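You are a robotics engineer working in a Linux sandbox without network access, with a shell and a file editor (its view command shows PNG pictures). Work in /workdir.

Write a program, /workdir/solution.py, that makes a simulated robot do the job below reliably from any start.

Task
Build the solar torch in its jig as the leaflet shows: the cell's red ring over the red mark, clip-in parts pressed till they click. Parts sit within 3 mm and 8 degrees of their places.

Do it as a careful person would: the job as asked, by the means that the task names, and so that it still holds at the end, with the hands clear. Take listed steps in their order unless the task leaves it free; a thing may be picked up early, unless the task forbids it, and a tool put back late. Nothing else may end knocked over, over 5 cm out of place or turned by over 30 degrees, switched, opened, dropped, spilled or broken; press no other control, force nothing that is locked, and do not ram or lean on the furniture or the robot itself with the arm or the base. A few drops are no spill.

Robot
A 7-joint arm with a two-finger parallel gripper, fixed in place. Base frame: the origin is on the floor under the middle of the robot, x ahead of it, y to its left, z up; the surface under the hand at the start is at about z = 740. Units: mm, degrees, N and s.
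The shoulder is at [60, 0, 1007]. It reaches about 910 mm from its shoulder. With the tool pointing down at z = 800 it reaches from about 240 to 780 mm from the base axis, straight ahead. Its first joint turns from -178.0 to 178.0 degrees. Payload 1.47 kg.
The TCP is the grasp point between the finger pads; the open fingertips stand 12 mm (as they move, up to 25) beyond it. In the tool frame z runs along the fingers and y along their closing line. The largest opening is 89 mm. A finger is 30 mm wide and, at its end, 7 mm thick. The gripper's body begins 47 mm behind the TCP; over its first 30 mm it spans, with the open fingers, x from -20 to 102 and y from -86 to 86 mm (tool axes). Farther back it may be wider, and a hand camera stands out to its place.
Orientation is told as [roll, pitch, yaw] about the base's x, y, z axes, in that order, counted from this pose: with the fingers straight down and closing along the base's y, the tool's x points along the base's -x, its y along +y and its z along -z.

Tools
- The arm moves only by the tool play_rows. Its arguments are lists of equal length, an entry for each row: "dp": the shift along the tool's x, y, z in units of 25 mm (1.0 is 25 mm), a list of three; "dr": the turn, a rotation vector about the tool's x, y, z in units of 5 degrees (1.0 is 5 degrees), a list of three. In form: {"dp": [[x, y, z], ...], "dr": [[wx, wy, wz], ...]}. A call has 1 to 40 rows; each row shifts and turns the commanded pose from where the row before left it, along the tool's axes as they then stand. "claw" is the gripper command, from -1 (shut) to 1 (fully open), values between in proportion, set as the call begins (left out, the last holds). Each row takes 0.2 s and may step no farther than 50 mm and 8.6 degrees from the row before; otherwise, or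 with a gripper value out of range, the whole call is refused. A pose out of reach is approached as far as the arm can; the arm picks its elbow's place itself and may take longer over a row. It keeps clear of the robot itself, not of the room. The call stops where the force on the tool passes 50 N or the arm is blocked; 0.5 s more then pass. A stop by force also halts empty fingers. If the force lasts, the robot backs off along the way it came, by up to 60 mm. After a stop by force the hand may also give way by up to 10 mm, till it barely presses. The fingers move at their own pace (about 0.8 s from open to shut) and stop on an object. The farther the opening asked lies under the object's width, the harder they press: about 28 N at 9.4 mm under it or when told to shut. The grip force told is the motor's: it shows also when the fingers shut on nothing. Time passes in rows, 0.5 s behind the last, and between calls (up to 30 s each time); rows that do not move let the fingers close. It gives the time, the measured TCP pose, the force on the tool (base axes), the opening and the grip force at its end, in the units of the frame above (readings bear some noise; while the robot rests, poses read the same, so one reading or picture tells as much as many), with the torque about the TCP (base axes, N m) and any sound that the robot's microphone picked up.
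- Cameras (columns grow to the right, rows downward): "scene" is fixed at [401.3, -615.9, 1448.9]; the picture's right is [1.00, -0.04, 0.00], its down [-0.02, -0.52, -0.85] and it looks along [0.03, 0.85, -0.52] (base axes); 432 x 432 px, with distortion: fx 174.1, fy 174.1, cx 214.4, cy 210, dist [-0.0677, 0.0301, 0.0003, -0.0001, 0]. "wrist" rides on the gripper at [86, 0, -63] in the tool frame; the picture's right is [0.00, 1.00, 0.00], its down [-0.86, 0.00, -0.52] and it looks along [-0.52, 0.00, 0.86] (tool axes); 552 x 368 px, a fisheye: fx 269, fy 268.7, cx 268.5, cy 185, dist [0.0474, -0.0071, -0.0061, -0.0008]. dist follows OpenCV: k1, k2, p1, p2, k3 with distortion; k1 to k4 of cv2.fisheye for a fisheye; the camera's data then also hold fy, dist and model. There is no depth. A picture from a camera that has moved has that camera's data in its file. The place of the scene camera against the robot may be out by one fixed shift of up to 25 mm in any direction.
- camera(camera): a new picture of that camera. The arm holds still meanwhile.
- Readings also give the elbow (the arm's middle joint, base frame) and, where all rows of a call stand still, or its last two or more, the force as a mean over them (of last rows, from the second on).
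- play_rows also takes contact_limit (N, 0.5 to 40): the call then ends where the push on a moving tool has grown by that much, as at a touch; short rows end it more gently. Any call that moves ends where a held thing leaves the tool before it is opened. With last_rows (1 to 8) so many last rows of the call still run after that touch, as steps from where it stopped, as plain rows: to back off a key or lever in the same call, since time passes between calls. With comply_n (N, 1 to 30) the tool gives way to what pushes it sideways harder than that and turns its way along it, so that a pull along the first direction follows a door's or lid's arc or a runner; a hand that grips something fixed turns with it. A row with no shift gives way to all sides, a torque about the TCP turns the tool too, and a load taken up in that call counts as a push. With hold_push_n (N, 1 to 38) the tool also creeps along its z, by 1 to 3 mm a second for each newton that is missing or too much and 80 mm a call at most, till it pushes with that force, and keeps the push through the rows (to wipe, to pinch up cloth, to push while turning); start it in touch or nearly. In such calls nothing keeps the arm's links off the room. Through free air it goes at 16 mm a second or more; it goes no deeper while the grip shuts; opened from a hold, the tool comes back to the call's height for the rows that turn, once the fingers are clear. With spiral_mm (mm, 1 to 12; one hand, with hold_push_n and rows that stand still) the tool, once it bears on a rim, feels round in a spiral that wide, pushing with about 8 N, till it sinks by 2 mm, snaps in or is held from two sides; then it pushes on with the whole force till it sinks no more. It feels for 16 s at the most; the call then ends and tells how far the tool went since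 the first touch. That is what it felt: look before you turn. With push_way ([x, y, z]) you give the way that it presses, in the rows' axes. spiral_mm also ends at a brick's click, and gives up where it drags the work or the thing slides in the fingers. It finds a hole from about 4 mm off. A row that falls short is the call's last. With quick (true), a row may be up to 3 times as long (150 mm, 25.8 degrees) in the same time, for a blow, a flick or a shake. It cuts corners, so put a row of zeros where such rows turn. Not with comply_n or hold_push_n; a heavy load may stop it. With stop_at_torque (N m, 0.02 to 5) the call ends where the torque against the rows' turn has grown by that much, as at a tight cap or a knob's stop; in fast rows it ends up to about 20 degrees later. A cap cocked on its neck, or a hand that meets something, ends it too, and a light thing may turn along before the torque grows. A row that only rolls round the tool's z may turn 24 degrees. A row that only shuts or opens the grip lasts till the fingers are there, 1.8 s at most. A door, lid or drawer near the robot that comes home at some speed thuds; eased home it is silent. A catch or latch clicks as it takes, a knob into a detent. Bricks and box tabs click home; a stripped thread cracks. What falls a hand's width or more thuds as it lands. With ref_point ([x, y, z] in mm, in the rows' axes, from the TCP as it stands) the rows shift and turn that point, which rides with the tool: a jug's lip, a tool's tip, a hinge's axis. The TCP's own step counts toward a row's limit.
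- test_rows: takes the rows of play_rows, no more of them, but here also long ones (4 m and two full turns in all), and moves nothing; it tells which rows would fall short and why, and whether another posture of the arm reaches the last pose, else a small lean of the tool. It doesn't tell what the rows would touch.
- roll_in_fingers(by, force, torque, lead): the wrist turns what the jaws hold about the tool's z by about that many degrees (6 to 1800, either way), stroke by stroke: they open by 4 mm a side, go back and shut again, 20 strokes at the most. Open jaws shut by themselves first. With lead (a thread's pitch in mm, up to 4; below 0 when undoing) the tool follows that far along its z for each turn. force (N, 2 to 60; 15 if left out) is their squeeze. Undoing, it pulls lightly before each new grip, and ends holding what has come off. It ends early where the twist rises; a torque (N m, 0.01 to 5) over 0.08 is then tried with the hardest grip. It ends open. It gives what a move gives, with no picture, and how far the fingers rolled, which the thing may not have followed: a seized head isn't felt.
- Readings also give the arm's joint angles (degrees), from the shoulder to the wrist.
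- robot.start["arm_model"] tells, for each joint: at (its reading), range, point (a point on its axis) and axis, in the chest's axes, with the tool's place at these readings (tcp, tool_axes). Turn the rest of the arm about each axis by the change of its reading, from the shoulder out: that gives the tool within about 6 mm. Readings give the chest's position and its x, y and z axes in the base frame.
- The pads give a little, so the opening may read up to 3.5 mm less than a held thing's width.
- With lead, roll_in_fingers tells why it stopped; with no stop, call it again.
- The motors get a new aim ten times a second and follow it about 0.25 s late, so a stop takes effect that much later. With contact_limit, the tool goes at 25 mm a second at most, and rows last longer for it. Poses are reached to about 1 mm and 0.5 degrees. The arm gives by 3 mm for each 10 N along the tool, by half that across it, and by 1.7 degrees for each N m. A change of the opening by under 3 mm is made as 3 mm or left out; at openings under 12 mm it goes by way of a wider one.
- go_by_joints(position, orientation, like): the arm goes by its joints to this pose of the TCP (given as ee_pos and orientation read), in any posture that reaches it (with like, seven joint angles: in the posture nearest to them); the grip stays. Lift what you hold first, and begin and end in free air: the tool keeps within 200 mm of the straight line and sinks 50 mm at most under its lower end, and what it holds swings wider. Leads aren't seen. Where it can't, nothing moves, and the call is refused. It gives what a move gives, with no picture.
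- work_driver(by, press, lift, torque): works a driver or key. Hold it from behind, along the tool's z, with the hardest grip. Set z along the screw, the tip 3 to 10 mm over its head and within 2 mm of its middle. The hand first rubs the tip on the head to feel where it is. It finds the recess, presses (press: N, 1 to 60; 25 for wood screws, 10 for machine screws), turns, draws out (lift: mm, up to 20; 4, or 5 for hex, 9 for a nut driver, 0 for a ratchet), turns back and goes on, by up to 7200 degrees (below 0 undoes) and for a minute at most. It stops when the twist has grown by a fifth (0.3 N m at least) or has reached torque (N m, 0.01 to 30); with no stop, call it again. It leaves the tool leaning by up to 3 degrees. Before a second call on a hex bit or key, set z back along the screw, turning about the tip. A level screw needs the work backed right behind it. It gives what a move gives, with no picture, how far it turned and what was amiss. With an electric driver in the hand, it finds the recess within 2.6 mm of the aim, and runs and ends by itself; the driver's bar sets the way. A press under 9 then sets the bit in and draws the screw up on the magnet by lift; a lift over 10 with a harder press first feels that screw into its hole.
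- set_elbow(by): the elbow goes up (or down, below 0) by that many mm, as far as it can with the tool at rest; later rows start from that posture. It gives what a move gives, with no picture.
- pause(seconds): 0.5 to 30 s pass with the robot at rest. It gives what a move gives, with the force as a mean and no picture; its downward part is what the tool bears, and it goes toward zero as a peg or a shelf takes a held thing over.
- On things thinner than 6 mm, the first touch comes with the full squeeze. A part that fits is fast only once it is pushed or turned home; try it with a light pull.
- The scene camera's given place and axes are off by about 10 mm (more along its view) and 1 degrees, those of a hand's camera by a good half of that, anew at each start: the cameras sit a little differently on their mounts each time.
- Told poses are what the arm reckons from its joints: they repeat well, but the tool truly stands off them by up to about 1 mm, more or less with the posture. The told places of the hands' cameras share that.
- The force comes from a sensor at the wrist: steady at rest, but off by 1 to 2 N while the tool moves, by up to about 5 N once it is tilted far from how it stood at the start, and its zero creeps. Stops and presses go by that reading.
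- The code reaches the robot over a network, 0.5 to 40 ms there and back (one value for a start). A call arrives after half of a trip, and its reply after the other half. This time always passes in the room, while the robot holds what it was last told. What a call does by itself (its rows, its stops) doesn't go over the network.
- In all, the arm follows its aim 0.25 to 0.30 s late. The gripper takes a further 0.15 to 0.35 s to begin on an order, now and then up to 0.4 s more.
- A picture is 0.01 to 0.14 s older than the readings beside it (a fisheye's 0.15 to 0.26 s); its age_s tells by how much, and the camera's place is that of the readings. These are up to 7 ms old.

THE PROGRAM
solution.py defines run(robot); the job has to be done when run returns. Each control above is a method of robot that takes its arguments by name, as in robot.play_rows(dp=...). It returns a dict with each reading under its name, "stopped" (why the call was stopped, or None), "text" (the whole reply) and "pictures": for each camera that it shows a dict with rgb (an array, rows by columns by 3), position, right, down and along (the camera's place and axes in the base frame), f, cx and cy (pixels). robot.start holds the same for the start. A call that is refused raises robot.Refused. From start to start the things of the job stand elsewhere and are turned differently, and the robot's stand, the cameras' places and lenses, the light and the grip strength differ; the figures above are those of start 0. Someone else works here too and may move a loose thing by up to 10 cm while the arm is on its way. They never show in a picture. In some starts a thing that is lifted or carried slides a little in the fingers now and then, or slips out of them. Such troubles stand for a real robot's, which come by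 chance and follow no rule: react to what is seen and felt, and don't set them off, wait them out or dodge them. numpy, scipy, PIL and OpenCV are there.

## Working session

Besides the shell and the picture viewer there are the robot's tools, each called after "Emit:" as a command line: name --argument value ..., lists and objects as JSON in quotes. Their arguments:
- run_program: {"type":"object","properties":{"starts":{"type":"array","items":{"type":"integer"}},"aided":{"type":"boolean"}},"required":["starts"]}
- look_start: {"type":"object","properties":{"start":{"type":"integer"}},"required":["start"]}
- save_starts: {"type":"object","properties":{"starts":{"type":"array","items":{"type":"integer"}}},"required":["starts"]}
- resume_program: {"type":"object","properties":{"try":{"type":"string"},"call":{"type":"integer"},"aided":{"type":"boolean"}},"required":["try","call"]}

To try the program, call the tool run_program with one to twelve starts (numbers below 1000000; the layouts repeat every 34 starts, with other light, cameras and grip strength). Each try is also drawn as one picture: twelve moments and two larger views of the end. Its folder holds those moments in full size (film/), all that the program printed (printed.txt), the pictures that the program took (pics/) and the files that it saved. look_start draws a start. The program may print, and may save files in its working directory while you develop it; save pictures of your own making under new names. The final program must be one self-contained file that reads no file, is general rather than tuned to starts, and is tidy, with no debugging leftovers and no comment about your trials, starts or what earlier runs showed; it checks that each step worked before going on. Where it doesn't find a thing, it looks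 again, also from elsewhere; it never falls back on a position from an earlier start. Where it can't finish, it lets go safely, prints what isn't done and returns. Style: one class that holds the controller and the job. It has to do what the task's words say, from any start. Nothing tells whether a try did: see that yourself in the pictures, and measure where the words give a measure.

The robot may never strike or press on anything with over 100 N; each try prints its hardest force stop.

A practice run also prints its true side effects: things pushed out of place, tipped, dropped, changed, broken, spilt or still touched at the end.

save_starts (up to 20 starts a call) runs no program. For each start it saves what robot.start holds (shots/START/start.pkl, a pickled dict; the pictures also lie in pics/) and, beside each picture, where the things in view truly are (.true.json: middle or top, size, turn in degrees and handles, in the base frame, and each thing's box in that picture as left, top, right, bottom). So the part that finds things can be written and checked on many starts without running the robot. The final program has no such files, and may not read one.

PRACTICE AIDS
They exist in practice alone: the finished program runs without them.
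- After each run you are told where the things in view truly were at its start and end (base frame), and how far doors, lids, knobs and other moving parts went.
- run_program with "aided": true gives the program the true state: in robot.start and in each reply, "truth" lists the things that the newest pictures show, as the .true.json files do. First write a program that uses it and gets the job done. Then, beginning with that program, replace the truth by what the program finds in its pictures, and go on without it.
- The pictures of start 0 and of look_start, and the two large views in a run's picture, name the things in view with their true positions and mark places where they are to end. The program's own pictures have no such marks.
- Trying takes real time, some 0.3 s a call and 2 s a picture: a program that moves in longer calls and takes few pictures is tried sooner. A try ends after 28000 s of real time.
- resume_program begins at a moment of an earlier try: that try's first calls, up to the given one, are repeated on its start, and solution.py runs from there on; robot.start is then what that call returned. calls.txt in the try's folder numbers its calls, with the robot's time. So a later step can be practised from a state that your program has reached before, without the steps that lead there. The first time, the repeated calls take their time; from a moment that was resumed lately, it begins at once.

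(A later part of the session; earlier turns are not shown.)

View /workdir/check_open083.png

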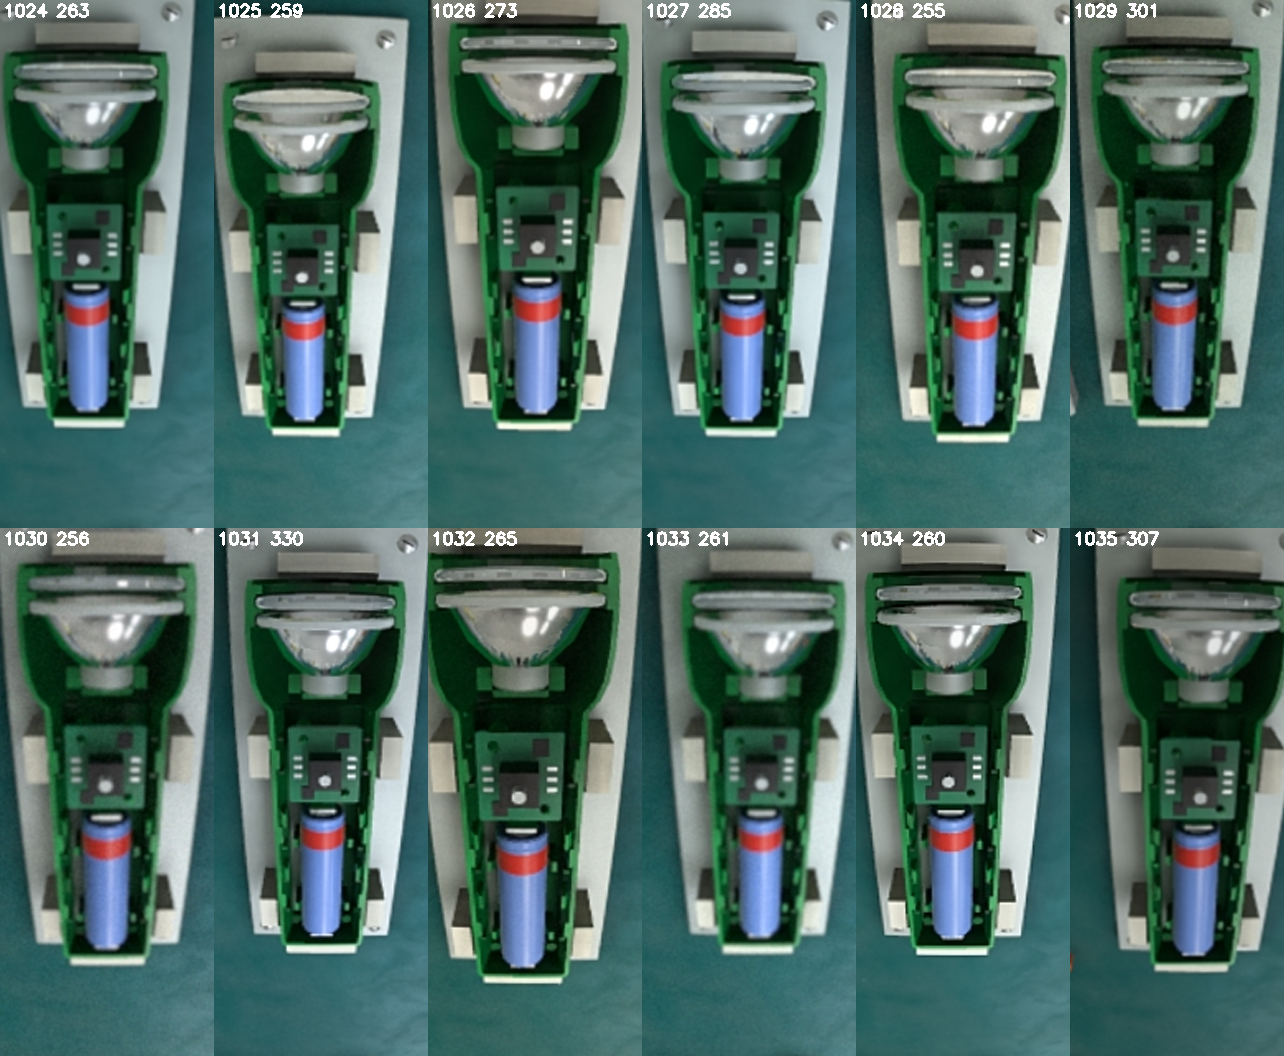

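View /workdir/check_end083.png

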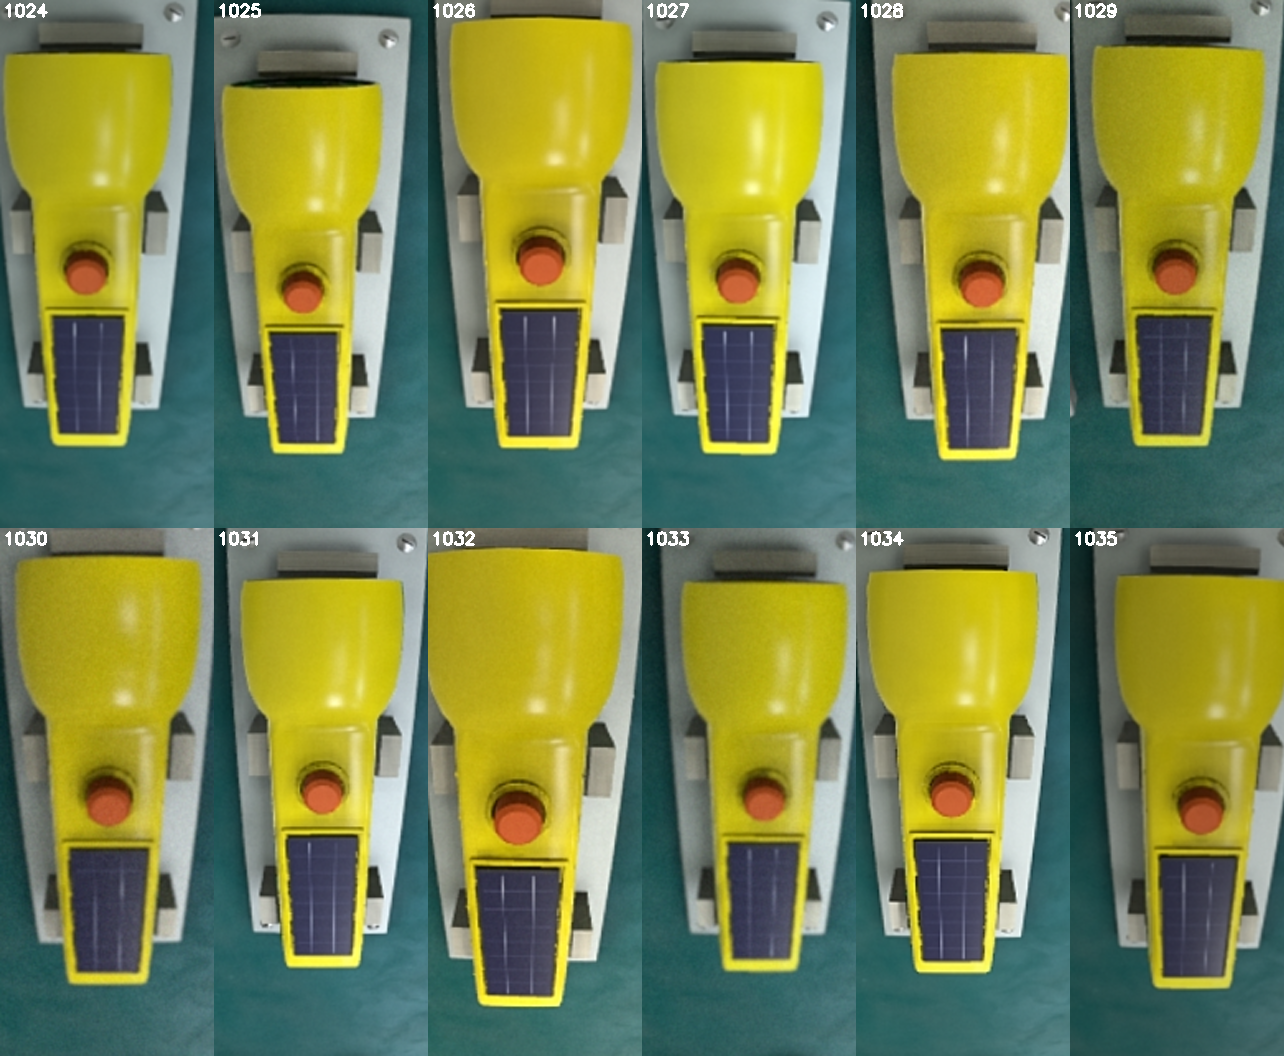

